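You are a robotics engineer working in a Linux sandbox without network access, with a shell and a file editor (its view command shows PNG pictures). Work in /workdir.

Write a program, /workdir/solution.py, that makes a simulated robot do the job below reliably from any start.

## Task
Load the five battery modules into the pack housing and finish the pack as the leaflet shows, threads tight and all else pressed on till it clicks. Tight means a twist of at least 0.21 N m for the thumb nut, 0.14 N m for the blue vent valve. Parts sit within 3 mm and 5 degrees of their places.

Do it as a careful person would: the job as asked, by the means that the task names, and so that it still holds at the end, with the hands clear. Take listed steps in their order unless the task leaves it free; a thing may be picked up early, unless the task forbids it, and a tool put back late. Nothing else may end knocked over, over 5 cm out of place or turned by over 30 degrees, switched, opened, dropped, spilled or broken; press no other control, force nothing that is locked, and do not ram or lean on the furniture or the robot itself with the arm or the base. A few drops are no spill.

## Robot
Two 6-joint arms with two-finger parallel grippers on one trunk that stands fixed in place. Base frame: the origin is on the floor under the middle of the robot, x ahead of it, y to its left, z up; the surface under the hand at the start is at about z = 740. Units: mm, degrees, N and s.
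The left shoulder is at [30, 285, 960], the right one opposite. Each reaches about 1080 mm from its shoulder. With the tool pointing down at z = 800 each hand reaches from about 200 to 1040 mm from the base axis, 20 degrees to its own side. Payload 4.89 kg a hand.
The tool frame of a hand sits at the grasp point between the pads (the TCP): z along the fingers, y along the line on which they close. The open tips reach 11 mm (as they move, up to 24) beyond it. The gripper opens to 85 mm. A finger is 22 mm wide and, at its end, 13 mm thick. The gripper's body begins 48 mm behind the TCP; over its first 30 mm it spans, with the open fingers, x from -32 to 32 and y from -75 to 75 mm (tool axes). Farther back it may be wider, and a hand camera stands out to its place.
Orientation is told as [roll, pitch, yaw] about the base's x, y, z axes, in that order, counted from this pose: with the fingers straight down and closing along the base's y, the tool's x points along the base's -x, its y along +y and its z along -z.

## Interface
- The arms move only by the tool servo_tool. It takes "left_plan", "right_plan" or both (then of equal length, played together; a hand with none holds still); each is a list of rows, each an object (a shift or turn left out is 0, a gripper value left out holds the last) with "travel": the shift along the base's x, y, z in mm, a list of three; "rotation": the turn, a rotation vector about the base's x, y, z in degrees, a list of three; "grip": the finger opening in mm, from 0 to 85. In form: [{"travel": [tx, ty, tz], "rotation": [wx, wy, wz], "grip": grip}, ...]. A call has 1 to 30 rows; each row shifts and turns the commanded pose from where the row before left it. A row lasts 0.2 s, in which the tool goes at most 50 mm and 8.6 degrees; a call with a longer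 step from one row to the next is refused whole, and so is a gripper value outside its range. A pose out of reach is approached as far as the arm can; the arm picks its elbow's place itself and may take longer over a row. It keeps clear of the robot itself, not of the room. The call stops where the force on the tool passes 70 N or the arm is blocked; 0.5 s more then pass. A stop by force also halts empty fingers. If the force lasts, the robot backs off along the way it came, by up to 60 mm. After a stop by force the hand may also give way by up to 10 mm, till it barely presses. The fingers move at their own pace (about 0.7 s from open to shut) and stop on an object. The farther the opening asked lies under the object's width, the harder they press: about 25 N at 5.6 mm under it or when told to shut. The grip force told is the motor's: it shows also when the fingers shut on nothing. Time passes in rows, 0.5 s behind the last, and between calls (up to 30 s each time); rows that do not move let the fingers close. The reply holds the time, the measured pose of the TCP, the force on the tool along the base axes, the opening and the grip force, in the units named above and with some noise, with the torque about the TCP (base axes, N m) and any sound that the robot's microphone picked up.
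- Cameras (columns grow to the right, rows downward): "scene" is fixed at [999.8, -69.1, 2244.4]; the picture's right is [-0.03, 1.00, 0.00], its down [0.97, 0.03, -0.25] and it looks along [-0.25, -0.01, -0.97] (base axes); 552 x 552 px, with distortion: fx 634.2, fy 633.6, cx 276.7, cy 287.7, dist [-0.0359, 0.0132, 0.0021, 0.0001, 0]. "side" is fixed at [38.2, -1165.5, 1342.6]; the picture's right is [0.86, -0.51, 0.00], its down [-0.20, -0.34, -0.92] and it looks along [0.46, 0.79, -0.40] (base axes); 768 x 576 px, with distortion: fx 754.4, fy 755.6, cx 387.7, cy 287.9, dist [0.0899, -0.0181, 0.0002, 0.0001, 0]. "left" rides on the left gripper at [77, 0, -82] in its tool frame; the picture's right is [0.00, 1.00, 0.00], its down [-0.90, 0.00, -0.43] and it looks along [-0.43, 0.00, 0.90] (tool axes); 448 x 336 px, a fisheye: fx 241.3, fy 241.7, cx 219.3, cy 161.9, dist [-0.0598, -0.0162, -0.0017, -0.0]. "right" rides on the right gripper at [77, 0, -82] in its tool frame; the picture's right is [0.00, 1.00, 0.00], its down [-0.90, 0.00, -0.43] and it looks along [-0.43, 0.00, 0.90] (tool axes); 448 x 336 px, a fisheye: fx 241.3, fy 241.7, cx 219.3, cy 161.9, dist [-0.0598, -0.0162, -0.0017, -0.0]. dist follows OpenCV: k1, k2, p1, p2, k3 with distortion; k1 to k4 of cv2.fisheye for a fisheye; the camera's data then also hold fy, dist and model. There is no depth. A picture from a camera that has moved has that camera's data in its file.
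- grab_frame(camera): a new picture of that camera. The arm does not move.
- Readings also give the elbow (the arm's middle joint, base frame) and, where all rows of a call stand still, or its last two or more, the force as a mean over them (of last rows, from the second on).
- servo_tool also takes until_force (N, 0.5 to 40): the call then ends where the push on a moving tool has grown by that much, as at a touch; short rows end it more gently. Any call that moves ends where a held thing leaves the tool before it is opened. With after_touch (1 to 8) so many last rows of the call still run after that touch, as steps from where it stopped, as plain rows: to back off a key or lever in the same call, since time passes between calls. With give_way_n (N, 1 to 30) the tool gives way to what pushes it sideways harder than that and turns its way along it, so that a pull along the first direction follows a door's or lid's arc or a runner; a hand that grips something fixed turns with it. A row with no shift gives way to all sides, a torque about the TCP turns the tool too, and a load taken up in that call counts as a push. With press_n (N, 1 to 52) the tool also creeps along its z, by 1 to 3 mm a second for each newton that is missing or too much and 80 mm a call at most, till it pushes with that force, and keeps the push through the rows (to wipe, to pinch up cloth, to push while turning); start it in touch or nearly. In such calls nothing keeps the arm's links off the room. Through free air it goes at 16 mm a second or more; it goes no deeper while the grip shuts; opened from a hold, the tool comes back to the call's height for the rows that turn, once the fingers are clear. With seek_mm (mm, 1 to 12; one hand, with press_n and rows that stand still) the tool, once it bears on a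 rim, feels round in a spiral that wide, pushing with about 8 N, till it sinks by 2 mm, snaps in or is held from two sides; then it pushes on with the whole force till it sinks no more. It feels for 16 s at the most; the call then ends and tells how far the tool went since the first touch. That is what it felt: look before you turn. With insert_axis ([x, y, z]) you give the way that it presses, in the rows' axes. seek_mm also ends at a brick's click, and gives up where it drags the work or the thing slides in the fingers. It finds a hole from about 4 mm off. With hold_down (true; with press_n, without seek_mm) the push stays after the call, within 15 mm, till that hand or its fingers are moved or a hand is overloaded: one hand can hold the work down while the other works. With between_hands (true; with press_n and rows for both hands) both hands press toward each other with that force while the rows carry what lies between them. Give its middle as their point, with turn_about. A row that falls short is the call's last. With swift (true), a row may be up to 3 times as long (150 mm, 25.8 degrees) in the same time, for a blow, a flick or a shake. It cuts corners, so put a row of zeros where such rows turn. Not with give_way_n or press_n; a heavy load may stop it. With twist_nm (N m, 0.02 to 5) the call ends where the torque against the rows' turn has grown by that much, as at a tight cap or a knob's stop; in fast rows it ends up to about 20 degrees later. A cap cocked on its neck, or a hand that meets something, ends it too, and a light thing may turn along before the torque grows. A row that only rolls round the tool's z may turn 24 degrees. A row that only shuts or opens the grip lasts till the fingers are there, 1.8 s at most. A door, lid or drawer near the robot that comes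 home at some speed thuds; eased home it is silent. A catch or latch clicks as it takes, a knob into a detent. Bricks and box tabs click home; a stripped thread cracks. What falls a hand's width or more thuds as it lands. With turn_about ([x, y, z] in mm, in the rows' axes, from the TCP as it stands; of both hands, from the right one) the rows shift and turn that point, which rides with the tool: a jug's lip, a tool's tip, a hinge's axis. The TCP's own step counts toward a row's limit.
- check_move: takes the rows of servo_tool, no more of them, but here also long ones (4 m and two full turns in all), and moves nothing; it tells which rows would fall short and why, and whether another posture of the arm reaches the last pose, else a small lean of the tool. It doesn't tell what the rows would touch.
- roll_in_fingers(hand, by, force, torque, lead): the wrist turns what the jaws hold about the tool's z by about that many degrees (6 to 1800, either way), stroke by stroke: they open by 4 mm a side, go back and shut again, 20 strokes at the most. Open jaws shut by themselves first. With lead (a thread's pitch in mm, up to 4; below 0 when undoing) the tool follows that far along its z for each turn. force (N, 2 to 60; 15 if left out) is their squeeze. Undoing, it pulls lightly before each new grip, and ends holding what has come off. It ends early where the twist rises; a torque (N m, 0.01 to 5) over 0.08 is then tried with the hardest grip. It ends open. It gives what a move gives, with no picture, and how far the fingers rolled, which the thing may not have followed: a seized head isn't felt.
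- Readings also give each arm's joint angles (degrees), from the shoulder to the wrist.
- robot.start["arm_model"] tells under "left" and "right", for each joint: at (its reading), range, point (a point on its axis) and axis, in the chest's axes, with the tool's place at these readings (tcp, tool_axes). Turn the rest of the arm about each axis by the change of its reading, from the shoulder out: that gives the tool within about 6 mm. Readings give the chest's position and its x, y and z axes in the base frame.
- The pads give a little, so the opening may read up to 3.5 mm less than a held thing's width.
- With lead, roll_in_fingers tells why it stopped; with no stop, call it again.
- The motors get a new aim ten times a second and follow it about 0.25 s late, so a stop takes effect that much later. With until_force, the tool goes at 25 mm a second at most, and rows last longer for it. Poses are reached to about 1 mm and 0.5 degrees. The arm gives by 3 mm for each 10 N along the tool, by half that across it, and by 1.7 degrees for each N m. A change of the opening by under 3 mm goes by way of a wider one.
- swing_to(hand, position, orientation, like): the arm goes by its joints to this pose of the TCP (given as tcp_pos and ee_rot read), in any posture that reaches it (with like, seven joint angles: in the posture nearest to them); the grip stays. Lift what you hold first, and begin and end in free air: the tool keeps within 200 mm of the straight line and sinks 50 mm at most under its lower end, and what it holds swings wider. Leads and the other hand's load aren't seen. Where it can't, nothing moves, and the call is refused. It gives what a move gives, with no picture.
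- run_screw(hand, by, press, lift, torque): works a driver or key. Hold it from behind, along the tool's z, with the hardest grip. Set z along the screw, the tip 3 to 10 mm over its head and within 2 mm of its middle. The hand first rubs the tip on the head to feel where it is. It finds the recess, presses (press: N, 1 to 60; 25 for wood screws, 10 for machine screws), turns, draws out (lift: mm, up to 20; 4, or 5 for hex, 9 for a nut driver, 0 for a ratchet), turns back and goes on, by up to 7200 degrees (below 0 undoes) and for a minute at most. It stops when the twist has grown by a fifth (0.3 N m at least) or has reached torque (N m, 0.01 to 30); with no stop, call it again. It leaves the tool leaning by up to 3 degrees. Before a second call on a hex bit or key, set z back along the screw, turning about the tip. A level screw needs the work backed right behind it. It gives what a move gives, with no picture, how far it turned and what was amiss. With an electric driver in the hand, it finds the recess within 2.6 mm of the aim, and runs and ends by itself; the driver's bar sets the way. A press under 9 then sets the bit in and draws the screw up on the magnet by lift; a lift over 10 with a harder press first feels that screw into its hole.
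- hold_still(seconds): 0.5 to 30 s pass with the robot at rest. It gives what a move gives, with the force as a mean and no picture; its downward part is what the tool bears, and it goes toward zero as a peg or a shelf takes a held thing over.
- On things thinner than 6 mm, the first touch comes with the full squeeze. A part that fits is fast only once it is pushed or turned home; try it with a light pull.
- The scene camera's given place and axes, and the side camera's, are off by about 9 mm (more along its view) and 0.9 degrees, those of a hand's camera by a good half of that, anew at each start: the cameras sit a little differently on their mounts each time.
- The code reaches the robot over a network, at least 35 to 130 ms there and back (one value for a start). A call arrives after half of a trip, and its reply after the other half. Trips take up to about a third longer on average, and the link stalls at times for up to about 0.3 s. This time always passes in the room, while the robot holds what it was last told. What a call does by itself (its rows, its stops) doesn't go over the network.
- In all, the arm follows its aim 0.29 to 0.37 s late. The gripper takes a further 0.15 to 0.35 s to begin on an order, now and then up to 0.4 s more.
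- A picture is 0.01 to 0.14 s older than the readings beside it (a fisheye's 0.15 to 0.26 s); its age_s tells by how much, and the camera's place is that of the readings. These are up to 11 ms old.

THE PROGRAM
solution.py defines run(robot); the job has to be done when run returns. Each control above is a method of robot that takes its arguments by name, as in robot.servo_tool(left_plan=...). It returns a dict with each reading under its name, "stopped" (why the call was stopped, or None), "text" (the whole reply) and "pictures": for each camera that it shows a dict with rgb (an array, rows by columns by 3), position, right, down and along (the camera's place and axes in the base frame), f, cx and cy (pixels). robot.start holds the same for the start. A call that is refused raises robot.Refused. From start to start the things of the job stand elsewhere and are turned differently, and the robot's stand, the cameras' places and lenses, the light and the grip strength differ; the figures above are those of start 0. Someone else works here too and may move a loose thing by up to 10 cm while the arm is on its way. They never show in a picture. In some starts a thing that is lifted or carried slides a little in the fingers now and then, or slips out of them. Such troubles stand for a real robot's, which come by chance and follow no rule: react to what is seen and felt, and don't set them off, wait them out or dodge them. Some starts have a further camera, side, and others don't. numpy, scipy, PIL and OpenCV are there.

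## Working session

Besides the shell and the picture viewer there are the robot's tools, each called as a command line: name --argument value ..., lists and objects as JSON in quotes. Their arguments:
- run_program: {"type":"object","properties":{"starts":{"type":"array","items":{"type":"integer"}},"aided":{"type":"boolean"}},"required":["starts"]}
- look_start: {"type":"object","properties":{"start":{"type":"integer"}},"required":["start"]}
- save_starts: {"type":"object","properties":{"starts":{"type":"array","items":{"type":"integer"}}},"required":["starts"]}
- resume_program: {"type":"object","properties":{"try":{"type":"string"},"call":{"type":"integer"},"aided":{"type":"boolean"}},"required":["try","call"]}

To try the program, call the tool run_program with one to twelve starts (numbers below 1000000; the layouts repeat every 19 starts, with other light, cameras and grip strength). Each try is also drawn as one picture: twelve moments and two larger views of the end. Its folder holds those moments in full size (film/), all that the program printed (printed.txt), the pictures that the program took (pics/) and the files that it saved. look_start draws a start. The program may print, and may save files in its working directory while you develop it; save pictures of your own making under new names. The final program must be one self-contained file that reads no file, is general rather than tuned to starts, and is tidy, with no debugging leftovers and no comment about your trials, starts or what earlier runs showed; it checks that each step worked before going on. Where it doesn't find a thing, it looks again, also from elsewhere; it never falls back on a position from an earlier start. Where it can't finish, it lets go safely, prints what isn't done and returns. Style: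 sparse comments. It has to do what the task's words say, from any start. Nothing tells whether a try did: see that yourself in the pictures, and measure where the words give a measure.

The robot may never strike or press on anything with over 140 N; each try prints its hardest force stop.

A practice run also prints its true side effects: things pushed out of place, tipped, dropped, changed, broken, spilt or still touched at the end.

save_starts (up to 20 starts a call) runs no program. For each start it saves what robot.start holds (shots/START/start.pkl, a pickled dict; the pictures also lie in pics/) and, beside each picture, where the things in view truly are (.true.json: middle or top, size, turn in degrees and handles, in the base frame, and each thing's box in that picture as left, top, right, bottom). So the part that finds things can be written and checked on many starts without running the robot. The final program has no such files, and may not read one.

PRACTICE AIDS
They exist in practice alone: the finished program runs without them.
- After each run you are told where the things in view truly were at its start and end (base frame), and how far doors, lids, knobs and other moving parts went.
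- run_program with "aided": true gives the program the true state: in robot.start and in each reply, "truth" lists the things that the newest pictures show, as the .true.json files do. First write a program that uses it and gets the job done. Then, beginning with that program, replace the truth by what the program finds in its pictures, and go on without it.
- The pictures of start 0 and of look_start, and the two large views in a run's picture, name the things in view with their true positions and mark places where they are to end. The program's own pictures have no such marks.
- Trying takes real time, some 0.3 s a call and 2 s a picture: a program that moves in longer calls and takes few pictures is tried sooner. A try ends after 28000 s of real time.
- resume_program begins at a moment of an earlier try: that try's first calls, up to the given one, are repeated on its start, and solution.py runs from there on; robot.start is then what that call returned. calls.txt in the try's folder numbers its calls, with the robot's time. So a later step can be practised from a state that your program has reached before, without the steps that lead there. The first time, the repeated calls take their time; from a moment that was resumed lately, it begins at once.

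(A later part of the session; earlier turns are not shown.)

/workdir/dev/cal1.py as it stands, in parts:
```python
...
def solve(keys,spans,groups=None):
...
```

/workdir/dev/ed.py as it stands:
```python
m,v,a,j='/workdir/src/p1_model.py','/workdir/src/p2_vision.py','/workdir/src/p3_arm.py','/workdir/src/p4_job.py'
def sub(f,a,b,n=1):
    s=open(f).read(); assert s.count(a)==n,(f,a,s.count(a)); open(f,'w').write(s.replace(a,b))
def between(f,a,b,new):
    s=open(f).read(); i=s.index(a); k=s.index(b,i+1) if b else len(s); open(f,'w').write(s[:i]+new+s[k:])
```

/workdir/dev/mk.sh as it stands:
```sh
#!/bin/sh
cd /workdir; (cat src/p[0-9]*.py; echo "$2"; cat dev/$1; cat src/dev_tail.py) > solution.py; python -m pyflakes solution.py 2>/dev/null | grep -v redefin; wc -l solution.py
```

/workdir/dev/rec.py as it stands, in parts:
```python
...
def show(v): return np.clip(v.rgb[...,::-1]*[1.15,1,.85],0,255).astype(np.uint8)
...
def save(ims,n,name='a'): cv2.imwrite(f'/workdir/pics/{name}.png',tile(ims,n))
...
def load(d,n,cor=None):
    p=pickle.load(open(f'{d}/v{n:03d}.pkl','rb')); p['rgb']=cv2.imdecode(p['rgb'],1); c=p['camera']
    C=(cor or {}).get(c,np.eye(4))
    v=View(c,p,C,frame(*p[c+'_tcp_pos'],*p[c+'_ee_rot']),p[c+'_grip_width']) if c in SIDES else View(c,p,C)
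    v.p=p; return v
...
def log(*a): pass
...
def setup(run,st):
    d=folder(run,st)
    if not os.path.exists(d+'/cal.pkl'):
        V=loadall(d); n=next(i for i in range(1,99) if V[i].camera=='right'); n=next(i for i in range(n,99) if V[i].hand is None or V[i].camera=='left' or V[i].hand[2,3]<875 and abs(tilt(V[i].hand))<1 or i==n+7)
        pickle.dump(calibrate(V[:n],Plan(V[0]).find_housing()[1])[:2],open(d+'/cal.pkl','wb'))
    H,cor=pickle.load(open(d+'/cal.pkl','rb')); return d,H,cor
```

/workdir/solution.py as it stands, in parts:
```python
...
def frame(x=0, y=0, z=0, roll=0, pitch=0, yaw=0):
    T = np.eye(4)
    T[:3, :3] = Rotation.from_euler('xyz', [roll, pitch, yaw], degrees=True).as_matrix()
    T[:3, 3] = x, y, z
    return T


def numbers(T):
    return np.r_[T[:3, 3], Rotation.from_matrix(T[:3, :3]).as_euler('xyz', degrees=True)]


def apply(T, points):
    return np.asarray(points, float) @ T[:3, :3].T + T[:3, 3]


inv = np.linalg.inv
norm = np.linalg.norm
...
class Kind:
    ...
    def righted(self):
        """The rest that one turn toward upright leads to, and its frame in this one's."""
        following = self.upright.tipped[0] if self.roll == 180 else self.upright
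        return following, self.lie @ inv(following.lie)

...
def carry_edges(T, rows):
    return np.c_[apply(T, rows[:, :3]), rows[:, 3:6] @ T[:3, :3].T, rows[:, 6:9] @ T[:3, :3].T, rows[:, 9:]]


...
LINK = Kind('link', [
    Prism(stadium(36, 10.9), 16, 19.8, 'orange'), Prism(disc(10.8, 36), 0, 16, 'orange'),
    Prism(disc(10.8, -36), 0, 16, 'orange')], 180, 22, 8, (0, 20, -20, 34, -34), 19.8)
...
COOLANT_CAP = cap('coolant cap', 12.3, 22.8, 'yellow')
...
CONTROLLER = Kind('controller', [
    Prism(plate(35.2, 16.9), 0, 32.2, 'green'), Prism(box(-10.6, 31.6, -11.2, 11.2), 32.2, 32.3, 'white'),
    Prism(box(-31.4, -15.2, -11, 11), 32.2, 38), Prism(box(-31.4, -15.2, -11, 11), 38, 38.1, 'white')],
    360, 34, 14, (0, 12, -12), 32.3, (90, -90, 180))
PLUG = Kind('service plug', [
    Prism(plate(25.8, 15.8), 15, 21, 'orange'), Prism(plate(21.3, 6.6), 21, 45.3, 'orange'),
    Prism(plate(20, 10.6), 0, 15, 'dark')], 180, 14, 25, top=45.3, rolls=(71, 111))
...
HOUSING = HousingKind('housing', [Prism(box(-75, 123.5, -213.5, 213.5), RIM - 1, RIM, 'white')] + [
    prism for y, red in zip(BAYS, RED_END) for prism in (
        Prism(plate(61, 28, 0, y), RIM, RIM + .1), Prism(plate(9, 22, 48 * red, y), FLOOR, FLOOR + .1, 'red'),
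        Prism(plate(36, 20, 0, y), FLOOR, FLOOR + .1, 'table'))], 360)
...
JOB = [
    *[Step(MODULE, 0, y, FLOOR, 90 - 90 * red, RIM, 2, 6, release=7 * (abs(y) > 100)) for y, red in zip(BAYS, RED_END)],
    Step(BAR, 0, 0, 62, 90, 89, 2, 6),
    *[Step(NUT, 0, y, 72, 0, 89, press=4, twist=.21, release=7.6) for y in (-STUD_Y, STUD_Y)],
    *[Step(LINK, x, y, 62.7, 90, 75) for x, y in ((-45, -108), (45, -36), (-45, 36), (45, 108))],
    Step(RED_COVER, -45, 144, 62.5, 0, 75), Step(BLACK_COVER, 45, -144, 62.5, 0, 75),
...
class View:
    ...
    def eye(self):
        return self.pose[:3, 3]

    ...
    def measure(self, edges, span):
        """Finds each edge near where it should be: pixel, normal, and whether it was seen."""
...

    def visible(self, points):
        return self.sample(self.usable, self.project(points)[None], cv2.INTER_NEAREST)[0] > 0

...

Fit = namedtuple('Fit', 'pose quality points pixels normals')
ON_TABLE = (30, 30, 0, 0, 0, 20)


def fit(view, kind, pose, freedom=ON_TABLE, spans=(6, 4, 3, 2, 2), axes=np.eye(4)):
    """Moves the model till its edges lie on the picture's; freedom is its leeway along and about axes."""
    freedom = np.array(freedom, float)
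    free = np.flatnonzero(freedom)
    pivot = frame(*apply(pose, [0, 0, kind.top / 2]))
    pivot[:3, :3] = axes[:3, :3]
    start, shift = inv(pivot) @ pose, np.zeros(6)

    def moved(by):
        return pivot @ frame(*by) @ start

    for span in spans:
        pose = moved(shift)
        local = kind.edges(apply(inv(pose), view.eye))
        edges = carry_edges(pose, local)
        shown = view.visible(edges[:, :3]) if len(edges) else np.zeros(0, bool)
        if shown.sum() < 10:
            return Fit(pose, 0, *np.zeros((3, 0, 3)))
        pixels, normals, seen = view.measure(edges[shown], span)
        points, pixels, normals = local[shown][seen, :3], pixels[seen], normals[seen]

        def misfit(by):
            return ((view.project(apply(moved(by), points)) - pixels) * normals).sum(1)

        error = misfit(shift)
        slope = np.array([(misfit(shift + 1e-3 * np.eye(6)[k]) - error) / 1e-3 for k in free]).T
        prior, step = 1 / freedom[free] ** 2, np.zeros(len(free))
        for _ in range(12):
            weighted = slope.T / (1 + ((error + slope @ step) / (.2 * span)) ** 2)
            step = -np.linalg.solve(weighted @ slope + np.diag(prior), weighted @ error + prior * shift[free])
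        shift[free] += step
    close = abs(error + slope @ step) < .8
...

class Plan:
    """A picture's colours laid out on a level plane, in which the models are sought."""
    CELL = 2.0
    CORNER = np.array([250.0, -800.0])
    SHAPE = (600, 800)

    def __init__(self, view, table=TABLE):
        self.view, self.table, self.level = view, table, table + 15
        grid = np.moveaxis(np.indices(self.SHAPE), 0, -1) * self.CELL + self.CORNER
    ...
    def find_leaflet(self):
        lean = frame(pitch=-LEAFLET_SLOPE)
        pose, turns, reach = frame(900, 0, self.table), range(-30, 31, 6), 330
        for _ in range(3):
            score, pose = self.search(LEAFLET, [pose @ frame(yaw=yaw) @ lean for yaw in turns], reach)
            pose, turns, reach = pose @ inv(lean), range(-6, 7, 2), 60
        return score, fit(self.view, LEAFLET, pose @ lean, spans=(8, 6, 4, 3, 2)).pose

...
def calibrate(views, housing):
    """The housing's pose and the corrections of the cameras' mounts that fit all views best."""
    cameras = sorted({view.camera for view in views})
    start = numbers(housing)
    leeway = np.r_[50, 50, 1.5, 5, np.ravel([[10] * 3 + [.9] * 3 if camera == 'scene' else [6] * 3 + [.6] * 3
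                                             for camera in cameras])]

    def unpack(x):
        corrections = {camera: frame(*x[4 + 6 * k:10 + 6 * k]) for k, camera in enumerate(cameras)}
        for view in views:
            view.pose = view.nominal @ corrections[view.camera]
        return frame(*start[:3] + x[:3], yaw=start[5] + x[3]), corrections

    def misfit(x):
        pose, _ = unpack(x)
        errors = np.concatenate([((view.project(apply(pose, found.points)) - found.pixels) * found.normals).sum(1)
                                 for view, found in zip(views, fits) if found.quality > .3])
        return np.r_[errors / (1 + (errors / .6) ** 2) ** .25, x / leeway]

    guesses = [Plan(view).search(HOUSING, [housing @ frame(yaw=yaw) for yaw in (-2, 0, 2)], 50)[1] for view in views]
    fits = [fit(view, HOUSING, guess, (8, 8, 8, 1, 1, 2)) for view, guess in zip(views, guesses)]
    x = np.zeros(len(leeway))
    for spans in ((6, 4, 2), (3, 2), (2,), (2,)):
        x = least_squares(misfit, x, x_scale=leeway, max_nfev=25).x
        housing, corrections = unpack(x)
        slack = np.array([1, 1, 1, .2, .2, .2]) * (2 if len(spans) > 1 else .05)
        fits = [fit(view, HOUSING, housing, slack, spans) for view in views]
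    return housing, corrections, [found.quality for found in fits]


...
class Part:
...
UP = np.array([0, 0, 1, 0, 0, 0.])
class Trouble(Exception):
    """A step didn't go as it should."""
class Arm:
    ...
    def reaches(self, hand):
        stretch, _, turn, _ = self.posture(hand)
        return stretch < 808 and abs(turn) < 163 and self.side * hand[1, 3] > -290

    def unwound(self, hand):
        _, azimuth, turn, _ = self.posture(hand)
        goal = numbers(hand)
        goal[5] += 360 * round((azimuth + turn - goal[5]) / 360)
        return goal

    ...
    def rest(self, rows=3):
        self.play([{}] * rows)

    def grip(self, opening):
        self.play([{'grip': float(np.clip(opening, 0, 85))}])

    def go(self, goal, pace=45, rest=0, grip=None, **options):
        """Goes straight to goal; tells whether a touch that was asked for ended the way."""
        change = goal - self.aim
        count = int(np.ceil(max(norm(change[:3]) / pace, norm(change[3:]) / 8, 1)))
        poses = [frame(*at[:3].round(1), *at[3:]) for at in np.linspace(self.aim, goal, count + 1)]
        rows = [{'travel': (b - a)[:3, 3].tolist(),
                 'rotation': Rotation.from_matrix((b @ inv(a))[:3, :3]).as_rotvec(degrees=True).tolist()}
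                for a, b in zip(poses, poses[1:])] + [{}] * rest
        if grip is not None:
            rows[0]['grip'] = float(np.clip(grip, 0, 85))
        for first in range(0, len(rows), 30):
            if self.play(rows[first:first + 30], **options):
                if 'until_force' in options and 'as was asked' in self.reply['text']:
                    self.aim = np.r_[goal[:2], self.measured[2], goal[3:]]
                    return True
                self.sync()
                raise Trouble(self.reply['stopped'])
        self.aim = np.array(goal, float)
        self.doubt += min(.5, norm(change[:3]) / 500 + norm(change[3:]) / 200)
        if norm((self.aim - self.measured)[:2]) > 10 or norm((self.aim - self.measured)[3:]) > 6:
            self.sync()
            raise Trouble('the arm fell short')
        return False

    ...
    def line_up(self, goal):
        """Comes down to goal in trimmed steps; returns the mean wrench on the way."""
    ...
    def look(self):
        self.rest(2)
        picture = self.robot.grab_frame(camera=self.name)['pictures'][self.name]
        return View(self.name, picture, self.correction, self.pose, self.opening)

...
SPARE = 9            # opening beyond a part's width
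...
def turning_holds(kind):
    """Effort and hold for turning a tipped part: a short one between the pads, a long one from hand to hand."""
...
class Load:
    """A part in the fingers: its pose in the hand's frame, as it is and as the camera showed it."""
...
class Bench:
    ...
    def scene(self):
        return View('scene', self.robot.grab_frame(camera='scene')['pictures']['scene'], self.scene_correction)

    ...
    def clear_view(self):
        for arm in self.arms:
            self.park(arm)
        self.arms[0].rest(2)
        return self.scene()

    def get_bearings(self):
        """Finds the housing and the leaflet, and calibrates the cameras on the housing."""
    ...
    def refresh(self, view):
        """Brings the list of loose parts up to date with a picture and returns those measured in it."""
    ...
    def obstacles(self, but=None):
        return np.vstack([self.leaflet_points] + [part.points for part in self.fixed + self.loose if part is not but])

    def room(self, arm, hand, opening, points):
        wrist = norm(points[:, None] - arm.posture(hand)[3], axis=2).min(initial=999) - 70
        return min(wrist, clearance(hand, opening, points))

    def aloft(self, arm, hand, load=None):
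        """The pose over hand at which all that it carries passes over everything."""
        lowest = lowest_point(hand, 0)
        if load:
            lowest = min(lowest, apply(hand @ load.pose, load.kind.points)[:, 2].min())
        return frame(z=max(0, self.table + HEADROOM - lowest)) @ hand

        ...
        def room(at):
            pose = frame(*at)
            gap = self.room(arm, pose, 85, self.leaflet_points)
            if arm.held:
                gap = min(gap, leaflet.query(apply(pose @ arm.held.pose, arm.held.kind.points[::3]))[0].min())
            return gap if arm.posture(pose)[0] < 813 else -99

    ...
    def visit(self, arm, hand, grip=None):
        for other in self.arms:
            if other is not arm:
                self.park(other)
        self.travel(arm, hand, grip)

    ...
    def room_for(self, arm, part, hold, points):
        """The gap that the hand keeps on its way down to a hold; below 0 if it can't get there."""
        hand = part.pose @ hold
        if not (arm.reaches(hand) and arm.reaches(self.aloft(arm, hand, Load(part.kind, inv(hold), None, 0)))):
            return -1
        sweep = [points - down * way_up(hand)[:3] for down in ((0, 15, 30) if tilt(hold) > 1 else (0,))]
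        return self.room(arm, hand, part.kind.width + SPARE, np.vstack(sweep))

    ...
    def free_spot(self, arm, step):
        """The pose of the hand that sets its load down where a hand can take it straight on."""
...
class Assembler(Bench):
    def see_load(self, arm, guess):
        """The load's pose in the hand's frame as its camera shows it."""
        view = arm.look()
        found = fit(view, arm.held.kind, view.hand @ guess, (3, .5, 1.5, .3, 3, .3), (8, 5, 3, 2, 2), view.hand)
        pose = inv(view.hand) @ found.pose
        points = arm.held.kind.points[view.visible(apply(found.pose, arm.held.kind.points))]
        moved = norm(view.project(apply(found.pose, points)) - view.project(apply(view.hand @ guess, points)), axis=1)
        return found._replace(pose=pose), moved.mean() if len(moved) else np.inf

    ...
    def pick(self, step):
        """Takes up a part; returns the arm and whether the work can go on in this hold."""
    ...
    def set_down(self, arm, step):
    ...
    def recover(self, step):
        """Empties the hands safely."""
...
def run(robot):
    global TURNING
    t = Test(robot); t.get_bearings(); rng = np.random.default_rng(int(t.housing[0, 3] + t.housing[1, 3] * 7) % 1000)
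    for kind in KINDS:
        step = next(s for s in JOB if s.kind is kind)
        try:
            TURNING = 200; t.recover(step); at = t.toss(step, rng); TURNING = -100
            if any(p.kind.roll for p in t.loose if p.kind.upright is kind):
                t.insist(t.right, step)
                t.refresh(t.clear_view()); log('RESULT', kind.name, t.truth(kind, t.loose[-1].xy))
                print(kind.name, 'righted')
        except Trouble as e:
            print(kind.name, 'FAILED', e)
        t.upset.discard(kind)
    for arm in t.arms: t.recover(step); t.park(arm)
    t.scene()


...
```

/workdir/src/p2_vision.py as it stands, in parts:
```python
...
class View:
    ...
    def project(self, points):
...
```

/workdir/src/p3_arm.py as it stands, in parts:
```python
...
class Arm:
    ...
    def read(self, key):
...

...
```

run_program --starts '[1,5]' --aided true

```text
start 1: the program ran to its end; ended at 1037 s after 471 calls; force stops 0; side effects: pk black on the floor; picture: runs/021_start1/film.png
truly, at the start (base frame, mm): small battery module middle [526.0, 408.0, 766.0], turned -8.0 degrees; small battery module middle [724.0, 404.0, 766.0], turned 8.0 degrees; small battery module middle [629.0, 379.0, 766.0], turned -3.0 degrees; small battery module middle [482.0, -289.0, 766.0], turned -20.0 degrees; small battery module middle [597.0, -278.0, 766.0], turned 8.0 degrees; black clamp bar middle [714.0, 80.0, 757.0], turned -88.0 degrees; thumb nut middle [776.0, 199.0, 749.0], turned 65.0 degrees; thumb nut middle [773.0, 144.0, 749.0], turned -174.0 degrees; orange busbar link middle [712.0, -202.0, 750.0], turned -175.0 degrees; orange busbar link middle [722.0, -290.0, 750.0], turned -114.0 degrees; orange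 busbar link middle [898.0, -252.0, 750.0], turned -3.0 degrees; orange busbar link middle [866.0, -170.0, 750.0], turned -10.0 degrees; red pole cover middle [777.0, 87.0, 751.0], turned -148.0 degrees; black pole cover middle [787.0, -36.0, 751.0], turned -112.0 degrees; yellow coolant cap middle [892.0, 346.0, 751.0], turned -78.0 degrees; yellow coolant cap middle [825.0, 400.0, 751.0], turned 177.0 degrees
truly, at the end (base frame, mm): small battery module middle [526.0, 408.0, 766.0], turned -8.0 degrees; small battery module middle [724.0, 404.0, 766.0], turned 8.0 degrees; small battery module middle [629.0, 379.0, 766.0], turned -3.0 degrees; small battery module middle [482.0, -289.0, 767.0], turned -20.0 degrees; small battery module middle [596.0, -278.0, 767.0], turned 8.0 degrees; black clamp bar middle [714.0, 80.0, 757.0], turned -88.0 degrees; thumb nut middle [790.0, 480.0, 749.0], turned 166.0 degrees; thumb nut middle [773.0, 144.0, 749.0], turned -174.0 degrees; orange busbar link middle [712.0, -202.0, 750.0], turned -175.0 degrees; orange busbar link middle [770.0, -21.0, 750.0], turned -82.0 degrees; orange busbar link middle [898.0, -252.0, 750.0], turned -3.0 degrees; orange busbar link middle [866.0, -170.0, 750.0], turned -10.0 degrees; red pole cover middle [907.0, 324.0, 751.0], turned -116.0 degrees; black pole cover middle [384.0, -369.0, 11.0], turned 87.0 degrees; yellow coolant cap middle [810.0, 201.0, 751.0], turned -76.0 degrees; yellow coolant cap middle [741.0, 258.0, 752.0], turned 33.0 degrees
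thumb nut righted
link righted
Trying again: the fingers met something over the vent valve.
Trying again: the fingers met something over the vent valve.
vent valve righted
coolant cap righted
real 1568 cpu 242

start 5: the program ran to its end; ended at 663 s after 311 calls; force stops 0; side effects: pk nut0 on the floor; pk link1 is still touched; picture: runs/021_start5/film.png
truly, at the start (base frame, mm): small battery module middle [524.0, 403.0, 766.0], turned -4.0 degrees; small battery module middle [628.0, 391.0, 766.0], turned -4.0 degrees; small battery module middle [718.0, 394.0, 766.0], turned -162.0 degrees; small battery module middle [543.0, -273.0, 766.0], turned 6.0 degrees; small battery module middle [620.0, -267.0, 766.0], turned 1.0 degrees; black clamp bar middle [765.0, 54.0, 757.0], turned -91.0 degrees; thumb nut middle [818.0, 323.0, 749.0], turned -150.0 degrees; thumb nut middle [828.0, 252.0, 749.0], turned 39.0 degrees; orange busbar link middle [853.0, -371.0, 750.0], turned -17.0 degrees; orange busbar link middle [759.0, -385.0, 750.0], turned -114.0 degrees; orange busbar link middle [820.0, -268.0, 750.0], turned -63.0 degrees; orange busbar link middle [844.0, 11.0, 750.0], turned -65.0 degrees; red pole cover middle [823.0, 124.0, 751.0], turned -91.0 degrees; black pole cover middle [745.0, -260.0, 751.0], turned 124.0 degrees; yellow coolant cap middle [487.0, 247.0, 751.0], turned 11.0 degrees; yellow coolant cap middle [767.0, 494.0, 751.0], turned -163.0 degrees
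truly, at the end (base frame, mm): small battery module middle [524.0, 403.0, 766.0], turned -4.0 degrees; small battery module middle [628.0, 391.0, 766.0], turned -4.0 degrees; small battery module middle [718.0, 394.0, 766.0], turned -162.0 degrees; small battery module middle [543.0, -273.0, 766.0], turned 6.0 degrees; small battery module middle [620.0, -267.0, 766.0], turned 1.0 degrees; black clamp bar middle [765.0, 54.0, 757.0], turned -91.0 degrees; thumb nut middle [345.0, 4245.0, 15.0], turned 106.0 degrees; thumb nut middle [828.0, 252.0, 749.0], turned 39.0 degrees; orange busbar link middle [853.0, -371.0, 750.0], turned -17.0 degrees; orange busbar link middle [759.0, -385.0, 850.0], turned -114.0 degrees; orange busbar link middle [820.0, -268.0, 750.0], turned -63.0 degrees; orange busbar link middle [844.0, 11.0, 750.0], turned -65.0 degrees; red pole cover middle [823.0, 124.0, 751.0], turned -91.0 degrees; black pole cover middle [752.0, -309.0, 751.0], turned -165.0 degrees; yellow coolant cap middle [487.0, 247.0, 751.0], turned 11.0 degrees; yellow coolant cap middle [767.0, 494.0, 751.0], turned -163.0 degrees
Trying again: the black pole cover wasn't seen from close by.
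Trying again: the black pole cover wasn't where it had been seen.
Trying again: the black pole cover wasn't seen from close by.
Trying again: the black pole cover wasn't seen from close by.
Trying again: the black pole cover wasn't seen from close by.
Trying again: the black pole cover wasn't seen from close by.
Trying again: the black pole cover wasn't seen from close by.
Trying again: the black pole cover wasn't seen from close by.
Trying again: the black pole cover wasn't seen from close by.
black pole cover FAILED the black pole cover failed too often
Traceback (most recent call last):
  File "solution.py", line 1534, in run
    try: _run(Recorder(robot))
         ~~~~^^^^^^^^^^^^^^^^^
  File "solution.py", line 1497, in run
    TURNING = 200; t.recover(step); at = t.toss(step, rng); TURNING = -100
                                         ~~~~~~^^^^^^^^^^^
  File "solution.py", line 1476, in toss
    self.visit(arm, hand)
    ~~~~~~~~~~^^^^^^^^^^^
  File "solution.py", line 1051, in visit
    self.travel(arm, hand, grip)
    ~~~~~~~~~~~^^^^^^^^^^^^^^^^^
  File "solution.py", line 1045, in travel
    arm.go(at, grip=grip)
    ~~~~~~^^^^^^^^^^^^^^^
  File "solution.py", line 758, in go
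    if self.play(rows[first:first + 30], **options):
       ~~~~~~~~~^^^^^^^^^^^^^^^^^^^^^^^^^^^^^^^^^^^
  File "solution.py", line 738, in play
    self.reply = self.robot.servo_tool(**{f'{self.name}_plan': rows}, **options)
                 ~~~~~~~~~~~~~~~~~~~~~^^^^^^^^^^^^^^^^^^^^^^^^^^^^^^^^^^^^^^^^^^
  File "solution.py", line 1518, in call
    o = getattr(s.r, name)(**k); s.calls += 1
Refused: row 5 steps farther than a row can; nothing moved

real 1013 cpu 197
```

```bash
cd /workdir/runs; for s in 1 5; do echo == $s; grep -E "^[A-Z]" 021_start$s/log.txt | cut -c1-230 | uniq -c -w 30; done
```

```text
== 1
      1 GRIP thumb nut 0 True [-1.18, 0.0, -30.12, 0.0, 0.2, 0.0] seen [-0.01, 0.22, -0.12, -0.0, 0.62, 0.0] 0.97 0.45
      1 TOSSED thumb nut [630.0, 540.0] [([815.0, 577.0, 749.0], 175.0, 180)] [(180, np.float64(0.8), [815.0, 579.0, 740.0, 0.0, 0.0, 0.0])]
      3 SEEN [('thumb nut', 180, np.float64(0.61), [815.0, 577.0, 740.0, 0.0, 0.0, 0.0])]
      1 GRIP thumb nut 180 True [11.47, 0.0, -25.83, 0.0, -48.0, 0.0] seen [-0.24, 0.08, 0.26, -0.0, 0.8, 0.0] 1.0 0.35
      1 GRIP thumb nut 90 True [0.33, 0.0, -30.04, 0.0, -20.0, 180.0] seen [-0.06, -0.2, 0.18, 0.0, 0.13, -0.0] 0.79 0.49
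      1 GRIP thumb nut 0 True [-0.43, 0.0, -30.41, 0.0, 0.0, 0.0] seen [-0.07, 0.26, 0.09, -0.01, 0.82, 0.0] 1.0 0.57
      1 RESULT thumb nut []
      1 GRIP black pole cover 0 True [1.79, 0.0, -32.91, 0.0, 0.0, 0.0] seen [-0.04, 0.08, 0.05, -0.01, -0.71, -0.0] 0.97 0.28
      1 TOSSED black pole cover [510.0, -420.0] [([384.0, -369.0, 11.0], 87.0, 90)] []
      3 SEEN []
      1 GRIP link 0 True [-0.33, 0.0, -31.52, 0.0, -0.1, 0.0] seen [0.05, 0.18, -0.36, -0.02, 0.7, 0.11] 0.93 0.67
      1 TOSSED link [510.0, -420.0] [([521.0, -343.0, 751.0], -124.0, 88)] [(180, np.float64(0.51), [522.0, -341.0, 740.0, 0.0, 0.0, 56.0])]
      2 SEEN [('link', 180, np.float64(0.61), [522.0, -344.0, 740.0, 0.0, 0.0, 56.0])]
      1 SEEN [('link', 90, np.float64(0.37), [521.0, -344.0, 740.0, 0.0, 0.0, -124.0])]
      1 GRIP link 90 True [31.47, 0.0, -41.53, 0.0, 11.8, 0.0] seen [0.86, 0.05, 0.47, -0.03, -0.87, -0.06] 0.48 1.13
      1 GRIP link 0 True [0.88, 0.0, -33.31, 0.0, 0.1, 0.0] seen [-0.07, 0.32, -0.44, -0.0, 1.05, 0.01] 0.91 0.97
      1 RESULT link []
      1 GRIP controller 0 True [-0.2, 0.0, -36.81, 0.0, -0.1, 0.0] seen [1.04, 0.24, -0.19, -0.01, -0.69, -0.05] 0.96 1.02
      1 TOSSED controller [630.0, 540.0] [] [(0, np.float64(0.85), [623.0, 556.0, 740.0, 0.0, 0.0, 0.0])]
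      3 SEEN [('controller', 0, np.float64(0.88), [623.0, 555.0, 740.0, 0.0, 0.0, 1.0])]
      1 GRIP service plug 0 True [-0.77, 0.0, -49.31, 0.0, 0.2, 0.0] seen [-0.36, 0.08, -0.1, -0.01, 0.48, 0.01] 0.79 0.45
      1 TOSSED service plug [790.0, -420.0] [] []
      3 SEEN []
      1 GRIP vent valve 0 True [-0.2, 0.0, -30.81, 0.0, -0.3, 0.0] seen [0.16, 0.13, 0.39, 0.0, -0.42, 0.0] 0.88 0.67
      1 TOSSED vent valve [710.0, -420.0] [] [(0, np.float64(0.89), [876.0, -440.0, 740.0, 0.0, 0.0, 0.0])]
      1 SEEN [('vent valve', 0, np.float64(0.79), [879.0, -440.0, 740.0, 0.0, 0.0, 0.0])]
      2 SEEN [('vent valve', 180, np.float64(0.86), [878.0, -440.0, 740.0, 0.0, 0.0, 0.0])]
      2 TROUBLE the fingers met something over the vent valve
      1 GRIP vent valve 180 True [10.82, 0.0, -25.88, 0.0, -48.2, 0.0] seen [0.22, 0.23, 1.9, 0.01, -2.51, 0.0] 0.71 1.27
      1 GRIP vent valve 0 True [-0.31, 0.0, -29.52, 0.0, -0.1, 0.0] seen [1.46, 0.02, 2.4, -0.0, 0.1, 0.0] 0.58 5.15
      1 RESULT vent valve []
      1 GRIP red pole cover 0 True [0.75, 0.0, -33.01, 0.0, 0.0, 0.0] seen [-0.19, 0.13, 0.05, 0.0, -0.57, 0.0] 0.97 0.41
      1 TOSSED red pole cover [790.0, 280.0] [([910.0, 331.0, 751.0], -117.0, 90)] [(0, np.float64(0.49), [909.0, 330.0, 740.0, 0.0, 0.0, 0.0])]
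      1 SEEN [('coolant cap', 0, np.float64(0.76), [892.0, 348.0, 740.0, 0.0, 0.0, 0.0]), ('red pole cover', 0, np.float64(0.31), [910.0, 330.0, 740.0, 0.0, 0.0, 0.0])]
      1 GRIP coolant cap 0 True [0.24, 0.0, -33.71, 0.0, 0.0, 0.0] seen [-0.62, 0.15, 0.51, -0.0, 0.25, 0.0] 0.94 0.36
      1 TOSSED coolant cap [790.0, 280.0] [([741.0, 258.0, 752.0], 33.0, 90)] [(0, np.float64(0.91), [740.0, 258.0, 740.0, 0.0, 0.0, 0.0]), (0, np.float64(0.69), [892.0, 348.0, 740.0, 0.0, 0.0, 0.0])]
      3 SEEN [('coolant cap', 90, np.float64(0.85), [741.0, 258.0, 740.0, 0.0, 0.0, 119.0])]
      1 GRIP coolant cap 0 True [0.72, 0.0, -33.61, 0.0, 0.0, 0.0] seen [-1.27, 0.1, 1.08, 0.01, 0.72, -0.0] 0.9 0.42
      1 RESULT coolant cap []
== 5
      1 GRIP thumb nut 0 True [0.28, 0.0, -31.6, 0.0, 0.1, 0.0] seen [-0.69, 0.23, 0.28, -0.0, 1.91, 0.0] 0.91 0.62
      1 TOSSED thumb nut [710.0, 540.0] [] []
      3 SEEN []
      1 GRIP black pole cover 0 True [0.02, 0.0, -32.8, 0.0, -0.2, 0.0] seen [0.52, 0.22, -0.25, -0.0, -1.07, -0.0] 0.91 0.65
      1 TOSSED black pole cover [730.0, -280.0] [([752.0, -310.0, 751.0], -171.0, 90)] [(90, np.float64(0.73), [751.0, -309.0, 740.0, 0.0, 0.0, -178.0])]
      3 SEEN [('black pole cover', 90, np.float64(0.58), [752.0, -311.0, 740.0, 0.0, 0.0, -83.0])]
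      1 TROUBLE the black pole cover wasn't seen from close by
      1 GRIP black pole cover 0 True [-0.75, 0.0, -33.4, 0.0, 0.0, 0.0] seen [0.09, 0.01, 0.06, -0.0, 0.11, -0.0] 0.17 0.24
      8 TROUBLE the black pole cover wasn't where it had been seen
      1 GRIP link 0 True [0.68, 0.0, -32.1, 0.0, 0.0, 0.0] seen [0.25, 0.32, -0.23, -0.05, 0.13, -0.02] 0.93 0.79
```

```bash
cd /workdir/dev; cat > t15.py <<'EOF'
from rec import *
import re
def views_after(d,word,count):
    L=open(d+'/log.txt').read().split('\n'); i=next(k for k,l in enumerate(L) if l.startswith('TOSSED '+word))
    return [int(x.split()[2]) for x in L[i:] if ' view ' in x and 'scene' not in x][:count]
def crop(v,p,r=30,s=3.6,g=1.3):
    u=v.project(np.array([p],float))[0]
    return cv2.warpAffine(np.clip(show(v)*g,0,255).astype(np.uint8),np.array([[s,0,(r-u[0])*s],[0,s,(r-u[1])*s]]),(int(2*r*s),)*2,flags=cv2.INTER_CUBIC)
if __name__=='__main__':
  ims=[]
  for st,word,p,r,g in ((1,'thumb',(815,577,750),30,1.2),(1,'link',(521,-343,750),70,1.2),(1,'vent',(878,-440,750),30,1.4),(1,'red',(910,331,750),30,1.2),(1,'cool',(741,258,750),30,1.2),(5,'black',(752,-310,750),30,2.2)):
    d,H,cor=setup(21,st); ns=views_after(d,word,6); print(word,ns)
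    ims+=[crop(load(d,n,cor),p,r,108/r,g) for n in (ns+ns)[:6]]
  save(ims,6)
EOF
python t15.py
```

```text
thumb [18, 19, 20, 21, 22, 23]
link [37, 38, 39, 40, 41, 42]
vent [60, 61, 62, 63, 64, 65]
red [73, 74, 75, 77, 78, 79]
cool [77, 78, 79, 80, 81, 82]
black [24, 25, 26, 27, 28, 29]
```

View /workdir/pics/a.png

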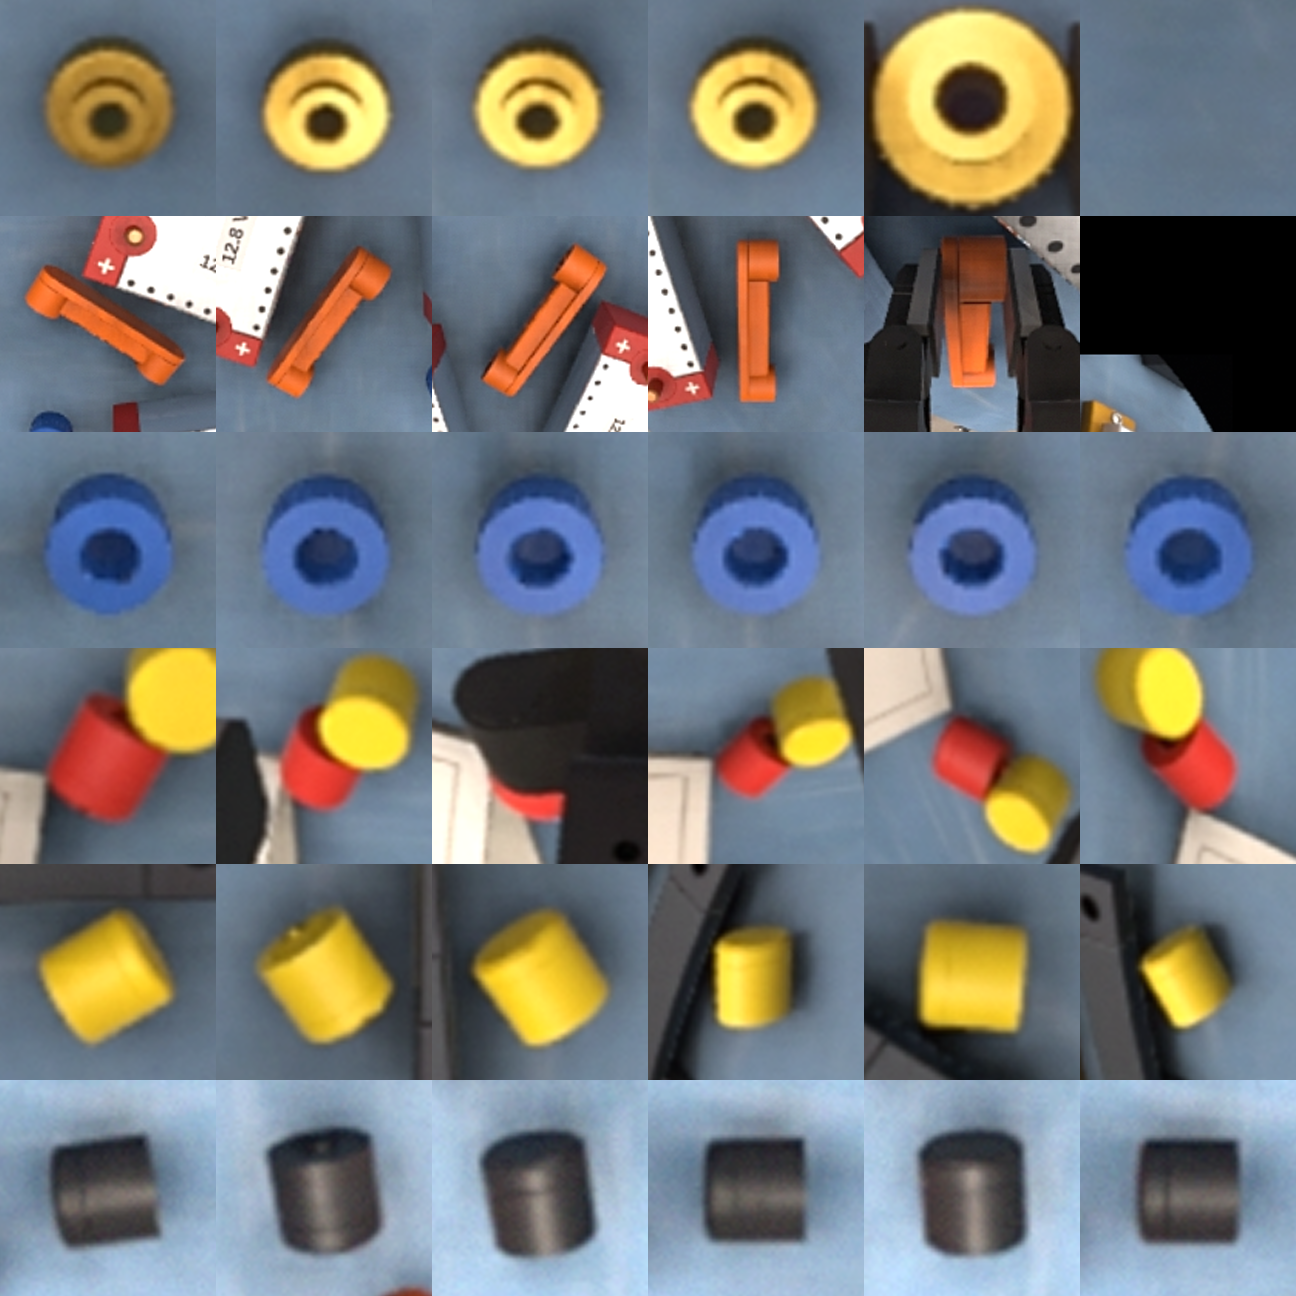

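```bash
cd /workdir/dev; cat > e3.py <<'EOF'
from ed import *
between(v,"Fit = namedtuple","class Plan",'''Fit = namedtuple('Fit', 'pose quality points pixels normals')
ON_TABLE = (30, 30, 0, 0, 0, 20)


def fit(views, kind, pose, freedom=ON_TABLE, spans=(6, 4, 3, 2, 2), axes=np.eye(4)):
    """Moves the model till its edges lie on the pictures'; freedom is its leeway along and about axes."""
    freedom = np.array(freedom, float)
    free = np.flatnonzero(freedom)
    pivot = frame(*apply(pose, [0, 0, kind.top / 2]))
    pivot[:3, :3] = axes[:3, :3]
    start, shift = inv(pivot) @ pose, np.zeros(6)

    def moved(by):
        return pivot @ frame(*by) @ start

    def misfit(by):
        return np.concatenate([((view.project(apply(moved(by), at)) - pixel) * normal).sum(1)
                               for view, at, pixel, normal in zip(views, points, pixels, normals)])

    for span in spans:
        points, pixels, normals, expected = zip(*(view.sight(kind, moved(shift), span) for view in views))
        error = misfit(shift)
        if len(error) < 5:
            return Fit(moved(shift), 0, np.zeros((0, 3)), *np.zeros((2, 0, 2)))
        slope = np.array([(misfit(shift + 1e-3 * np.eye(6)[k]) - error) / 1e-3 for k in free]).T
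        prior, step = 1 / freedom[free] ** 2, np.zeros(len(free))
        for _ in range(12):
            weighted = slope.T / (1 + ((error + slope @ step) / (.2 * span)) ** 2)
            step = -np.linalg.solve(weighted @ slope + np.diag(prior), weighted @ error + prior * shift[free])
        shift[free] += step
    close = abs(error + slope @ step) < .8
    return Fit(moved(shift), close.sum() / sum(expected), *(np.vstack(rows)[close] for rows in (points, pixels, normals)))


''')
sub(v,"    def visible(self, points):",'''    def sight(self, kind, pose, span):
        """The model's edge points that were found, their pixels and normals, and how many were to be expected."""
        local = kind.edges(apply(inv(pose), self.eye))
        edges = carry_edges(pose, local)
        shown = self.visible(edges[:, :3]) if len(edges) else np.zeros(0, bool)
        if shown.sum() < 10:
            return np.zeros((0, 3)), *np.zeros((2, 0, 2)), .4 * len(local)
        pixels, normals, seen = self.measure(edges[shown], span)
        return local[shown][seen, :3], pixels[seen], normals[seen], max(shown.sum(), .4 * len(local))

    def visible(self, points):''')
sub(v,"fit(self.view,","fit([self.view],",2); sub(v,"fit(view, HOUSING","fit([view], HOUSING",2); sub(j,"fit(view, arm.held","fit([view], arm.held")
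sub(a,"count = int(np.ceil(max(norm(change[:3]) / pace, norm(change[3:]) / 8, 1)))","count = int(np.ceil(max(norm(change[:3]) / pace, abs(change[3:]).sum() / 8.4, 1)))")
EOF
python e3.py; cat > x3.py <<'EOF'


class Test(Assembler):
    def tip(self, step, part, variant):
        change = variant.righted[1]; pts = self.obstacles(but=part); best = None
        for e, hold in turning_holds(variant)[:60]:
            for spin in ([0, 180] if part.kind.period == 180 else [0] if part.kind.period else range(0, 360, 30)):
                for arm in self.arms:
                    h = frame(yaw=spin) @ inv(change) @ hold
                    p = Part(Kind('', part.kind.prisms, 0, variant.width), part.pose)
                    r = min(8, self.room_for(arm, p, h, pts))
                    if r > 2 and (best is None or e - r < best[0]): best = (e - r, arm, part.pose @ h, hold)
        if best is None: raise Trouble('no tip')
        _, arm, hand, hold = best
        self.visit(arm, hand); arm.grip(variant.width + SPARE); goal = arm.unwound(hand); arm.line_up(goal + 45 * UP)
        if arm.go(goal, pace=5, rest=1, until_force=5): raise Trouble('met')
        arm.grip(variant.width - 12); arm.rest(2); self.loose.remove(part)
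        arm.held = Load(variant, inv(hold), part.pose, variant.width); self.set_down(arm, step)
        return arm, self.loose[-1]
    def shots(self, arm, part):
        log('PLACED', part.kind.name, part.kind.roll, numbers(part.pose))
        for yaw in (-135, -45, 45, 135):
            hand = frame(*part.xy, self.table + part.kind.top + 40, yaw=yaw + 10)
            if arm.reaches(hand) and self.room(arm, self.aloft(arm, hand), 85, self.leaflet_points) > 15:
                self.visit(arm, hand, 85)
                if self.room(arm, hand, 85, self.obstacles()) > 10: arm.go(arm.unwound(hand))
                arm.look()
        log('END')
    def toss(self, step, roll):
        arm, _ = self.pick(step)
        hand = self.free_spot(arm, step); xy = hand[:2, 3]
        spots = self.spots[(self.spots[:, 0] < 800) & (self.spots[:, 1] * arm.side > 250) & (abs(self.spots[:, 1]) < 560) & (self.spots[:, 0] > 470)]
        xy = spots[np.argmax(cKDTree(self.obstacles()[:, :2]).query(spots)[0])]
        self.visit(arm, frame(*xy, self.table + 60, roll, 0, 0)); arm.grip(85); arm.held = None; arm.rest(8)
        self.upset.add(step.kind); self.refresh(self.clear_view())
        part = min((p for p in self.loose if p.kind.upright is step.kind), key=lambda p: norm(p.xy - xy))
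        self.shots(arm, part)
def run(robot):
    t = Test(robot); t.get_bearings()
    for kind, rolls in PLAN:
        step = next(s for s in JOB if s.kind is kind)
        try:
            t.recover(step)
            if kind is LINK:
                for roll in rolls: t.toss(step, roll)
                continue
            arm, _ = t.pick(step); t.set_down(arm, step); part = t.loose[-1]; t.shots(arm, part)
            for roll in rolls:
                arm, part = t.tip(step, part, next(k for k in kind.tipped if k.roll == roll)); t.shots(arm, part)
        except Trouble as e:
            print(kind.name, 'FAILED', e)
    t.scene()
EOF
./mk.sh x3.py "PLAN=[(BLACK_COVER,(90,180)),(PLUG,(71,)),(CONTROLLER,(90,180)),(NUT,(90,180)),(RED_COVER,(90,180)),(VALVE,(90,)),(LINK,(60,-70,40))]"; cp ../solution.py /tmp/a.py; python - <<'EOF'
s=open('/workdir/solution.py').read()
s=s.replace("    t = Test(robot); t.get_bearings()\n","    t = Test(robot); t.get_bearings()\n    if t.housing[1,3]>0: PLAN[1:3]=[(PLUG,(111,)),(CONTROLLER,(-90,)),(COOLANT_CAP,(90,180))]\n")
open('/workdir/solution.py','w').write(s)
EOF
```

```text
1550 solution.py
```

run_program --starts '[2,24]' --aided true

```text
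start 2: the program ran to its end; ended at 970 s after 531 calls; force stops 0; side effects: none; picture: runs/022_start2/film.png
truly, at the start (base frame, mm): small battery module middle [479.0, 313.0, 766.0], turned -17.0 degrees; small battery module middle [614.0, 317.0, 766.0], turned -150.0 degrees; small battery module middle [723.0, 376.0, 766.0], turned -9.0 degrees; small battery module middle [503.0, -344.0, 766.0], turned -176.0 degrees; small battery module middle [598.0, -364.0, 766.0], turned 4.0 degrees; black clamp bar middle [710.0, -30.0, 757.0], turned -90.0 degrees; thumb nut middle [825.0, 37.0, 749.0], turned -119.0 degrees; thumb nut middle [900.0, 185.0, 749.0], turned 77.0 degrees; orange busbar link middle [722.0, -307.0, 750.0], turned -161.0 degrees; orange busbar link middle [444.0, -425.0, 750.0], turned -87.0 degrees; orange busbar link middle [723.0, -448.0, 750.0], turned 106.0 degrees; orange busbar link middle [783.0, -194.0, 750.0], turned 114.0 degrees; red pole cover middle [828.0, -101.0, 751.0], turned -35.0 degrees; black pole cover middle [766.0, 38.0, 751.0], turned 27.0 degrees; yellow coolant cap middle [848.0, 142.0, 751.0], turned -20.0 degrees; yellow coolant cap middle [836.0, 231.0, 751.0], turned 103.0 degrees
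truly, at the end (base frame, mm): small battery module middle [479.0, 313.0, 766.0], turned -17.0 degrees; small battery module middle [614.0, 317.0, 766.0], turned -150.0 degrees; small battery module middle [723.0, 376.0, 766.0], turned -9.0 degrees; small battery module middle [503.0, -344.0, 766.0], turned -176.0 degrees; small battery module middle [598.0, -364.0, 766.0], turned 4.0 degrees; black clamp bar middle [710.0, -30.0, 757.0], turned -90.0 degrees; thumb nut middle [832.0, -34.0, 749.0], turned 147.0 degrees; thumb nut middle [900.0, 185.0, 749.0], turned 77.0 degrees; orange busbar link middle [722.0, -307.0, 750.0], turned -161.0 degrees; orange busbar link middle [444.0, -425.0, 750.0], turned -87.0 degrees; orange busbar link middle [798.0, -413.0, 750.0], turned 33.0 degrees; orange busbar link middle [787.0, -540.0, 750.0], turned -12.0 degrees; red pole cover middle [773.0, -82.0, 751.0], turned -30.0 degrees; black pole cover middle [793.0, -19.0, 751.0], turned -165.0 degrees; yellow coolant cap middle [848.0, 142.0, 751.0], turned -20.0 degrees; yellow coolant cap middle [836.0, 231.0, 751.0], turned 103.0 degrees
solution.py:885: RuntimeWarning: divide by zero encountered in divide
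  return np.r_[(UP[:3] - closing[2] * closing) / (1 - closing[2] ** 2), 0, 0, 0]
solution.py:885: RuntimeWarning: invalid value encountered in divide
  return np.r_[(UP[:3] - closing[2] * closing) / (1 - closing[2] ** 2), 0, 0, 0]
solution.py:1080: RuntimeWarning: invalid value encountered in multiply
  sweep = [points - down * way_up(hand)[:3] for down in ((0, 15, 30) if tilt(hold) > 1 else (0,))]
solution.py:35: RuntimeWarning: invalid value encountered in matmul
  return np.asarray(points, float) @ T[:3, :3].T + T[:3, 3]
black pole cover FAILED stopped in row 25 (left hand): the arm was blocked (forearm on something outside); the commanded pose is now the measured one
controller FAILED no tip
thumb nut FAILED stopped in row 1 (left hand): the held thing left the tool; the commanded pose is now the measured one
red pole cover FAILED stopped in row 17 (left hand): the arm was blocked (forearm on something outside); the commanded pose is now the measured one
real 935 cpu 126

start 24: the program ran to its end; ended at 1037 s after 584 calls; force stops 0; side effects: pressed on pk housing with the arm or base; picture: runs/022_start24/film.png
truly, at the start (base frame, mm): small battery module middle [524.0, 403.0, 766.0], turned -4.0 degrees; small battery module middle [628.0, 391.0, 766.0], turned -4.0 degrees; small battery module middle [718.0, 394.0, 766.0], turned -162.0 degrees; small battery module middle [543.0, -273.0, 766.0], turned 6.0 degrees; small battery module middle [620.0, -267.0, 766.0], turned 1.0 degrees; black clamp bar middle [765.0, 54.0, 757.0], turned -91.0 degrees; thumb nut middle [818.0, 323.0, 749.0], turned -150.0 degrees; thumb nut middle [828.0, 252.0, 749.0], turned 39.0 degrees; orange busbar link middle [853.0, -371.0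, 750.0], turned -17.0 degrees; orange busbar link middle [759.0, -385.0, 750.0], turned -114.0 degrees; orange busbar link middle [820.0, -268.0, 750.0], turned -63.0 degrees; orange busbar link middle [844.0, 11.0, 750.0], turned -65.0 degrees; red pole cover middle [823.0, 124.0, 751.0], turned -91.0 degrees; black pole cover middle [745.0, -260.0, 751.0], turned 124.0 degrees; yellow coolant cap middle [487.0, 247.0, 751.0], turned 11.0 degrees; yellow coolant cap middle [767.0, 494.0, 751.0], turned -163.0 degrees
truly, at the end (base frame, mm): small battery module middle [524.0, 404.0, 767.0], turned -4.0 degrees; small battery module middle [628.0, 391.0, 766.0], turned -4.0 degrees; small battery module middle [718.0, 394.0, 766.0], turned -162.0 degrees; small battery module middle [543.0, -273.0, 766.0], turned 6.0 degrees; small battery module middle [619.0, -268.0, 767.0], turned 1.0 degrees; black clamp bar middle [765.0, 53.0, 757.0], turned -91.0 degrees; thumb nut middle [809.0, 319.0, 754.0], turned 135.0 degrees; thumb nut middle [828.0, 252.0, 749.0], turned 39.0 degrees; orange busbar link middle [668.0, -341.0, 750.0], turned 34.0 degrees; orange busbar link middle [759.0, -385.0, 750.0], turned -114.0 degrees; orange busbar link middle [550.0, -371.0, 750.0], turned 178.0 degrees; orange busbar link middle [709.0, 498.0, 750.0], turned -178.0 degrees; red pole cover middle [827.0, 140.0, 751.0], turned 151.0 degrees; black pole cover middle [754.0, -245.0, 751.0], turned -46.0 degrees; yellow coolant cap middle [487.0, 247.0, 751.0], turned 11.0 degrees; yellow coolant cap middle [768.0, 459.0, 752.0], turned 0.0 degrees
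solution.py:885: RuntimeWarning: divide by zero encountered in divide
  return np.r_[(UP[:3] - closing[2] * closing) / (1 - closing[2] ** 2), 0, 0, 0]
solution.py:885: RuntimeWarning: invalid value encountered in divide
  return np.r_[(UP[:3] - closing[2] * closing) / (1 - closing[2] ** 2), 0, 0, 0]
solution.py:1080: RuntimeWarning: invalid value encountered in multiply
  sweep = [points - down * way_up(hand)[:3] for down in ((0, 15, 30) if tilt(hold) > 1 else (0,))]
solution.py:35: RuntimeWarning: invalid value encountered in matmul
  return np.asarray(points, float) @ T[:3, :3].T + T[:3, 3]
black pole cover FAILED met
service plug FAILED met
coolant cap FAILED stopped in row 13 (left hand): the arm was blocked (forearm on something outside); the commanded pose is now the measured one
thumb nut FAILED stopped in row 18 (left hand): the arm was blocked (forearm on something outside); the commanded pose is now the measured one
red pole cover FAILED stopped in row 16 (left hand): the arm was blocked (forearm on something outside); the commanded pose is now the measured one
vent valve FAILED the fingers met something over the vent valve
real 998 cpu 125
```

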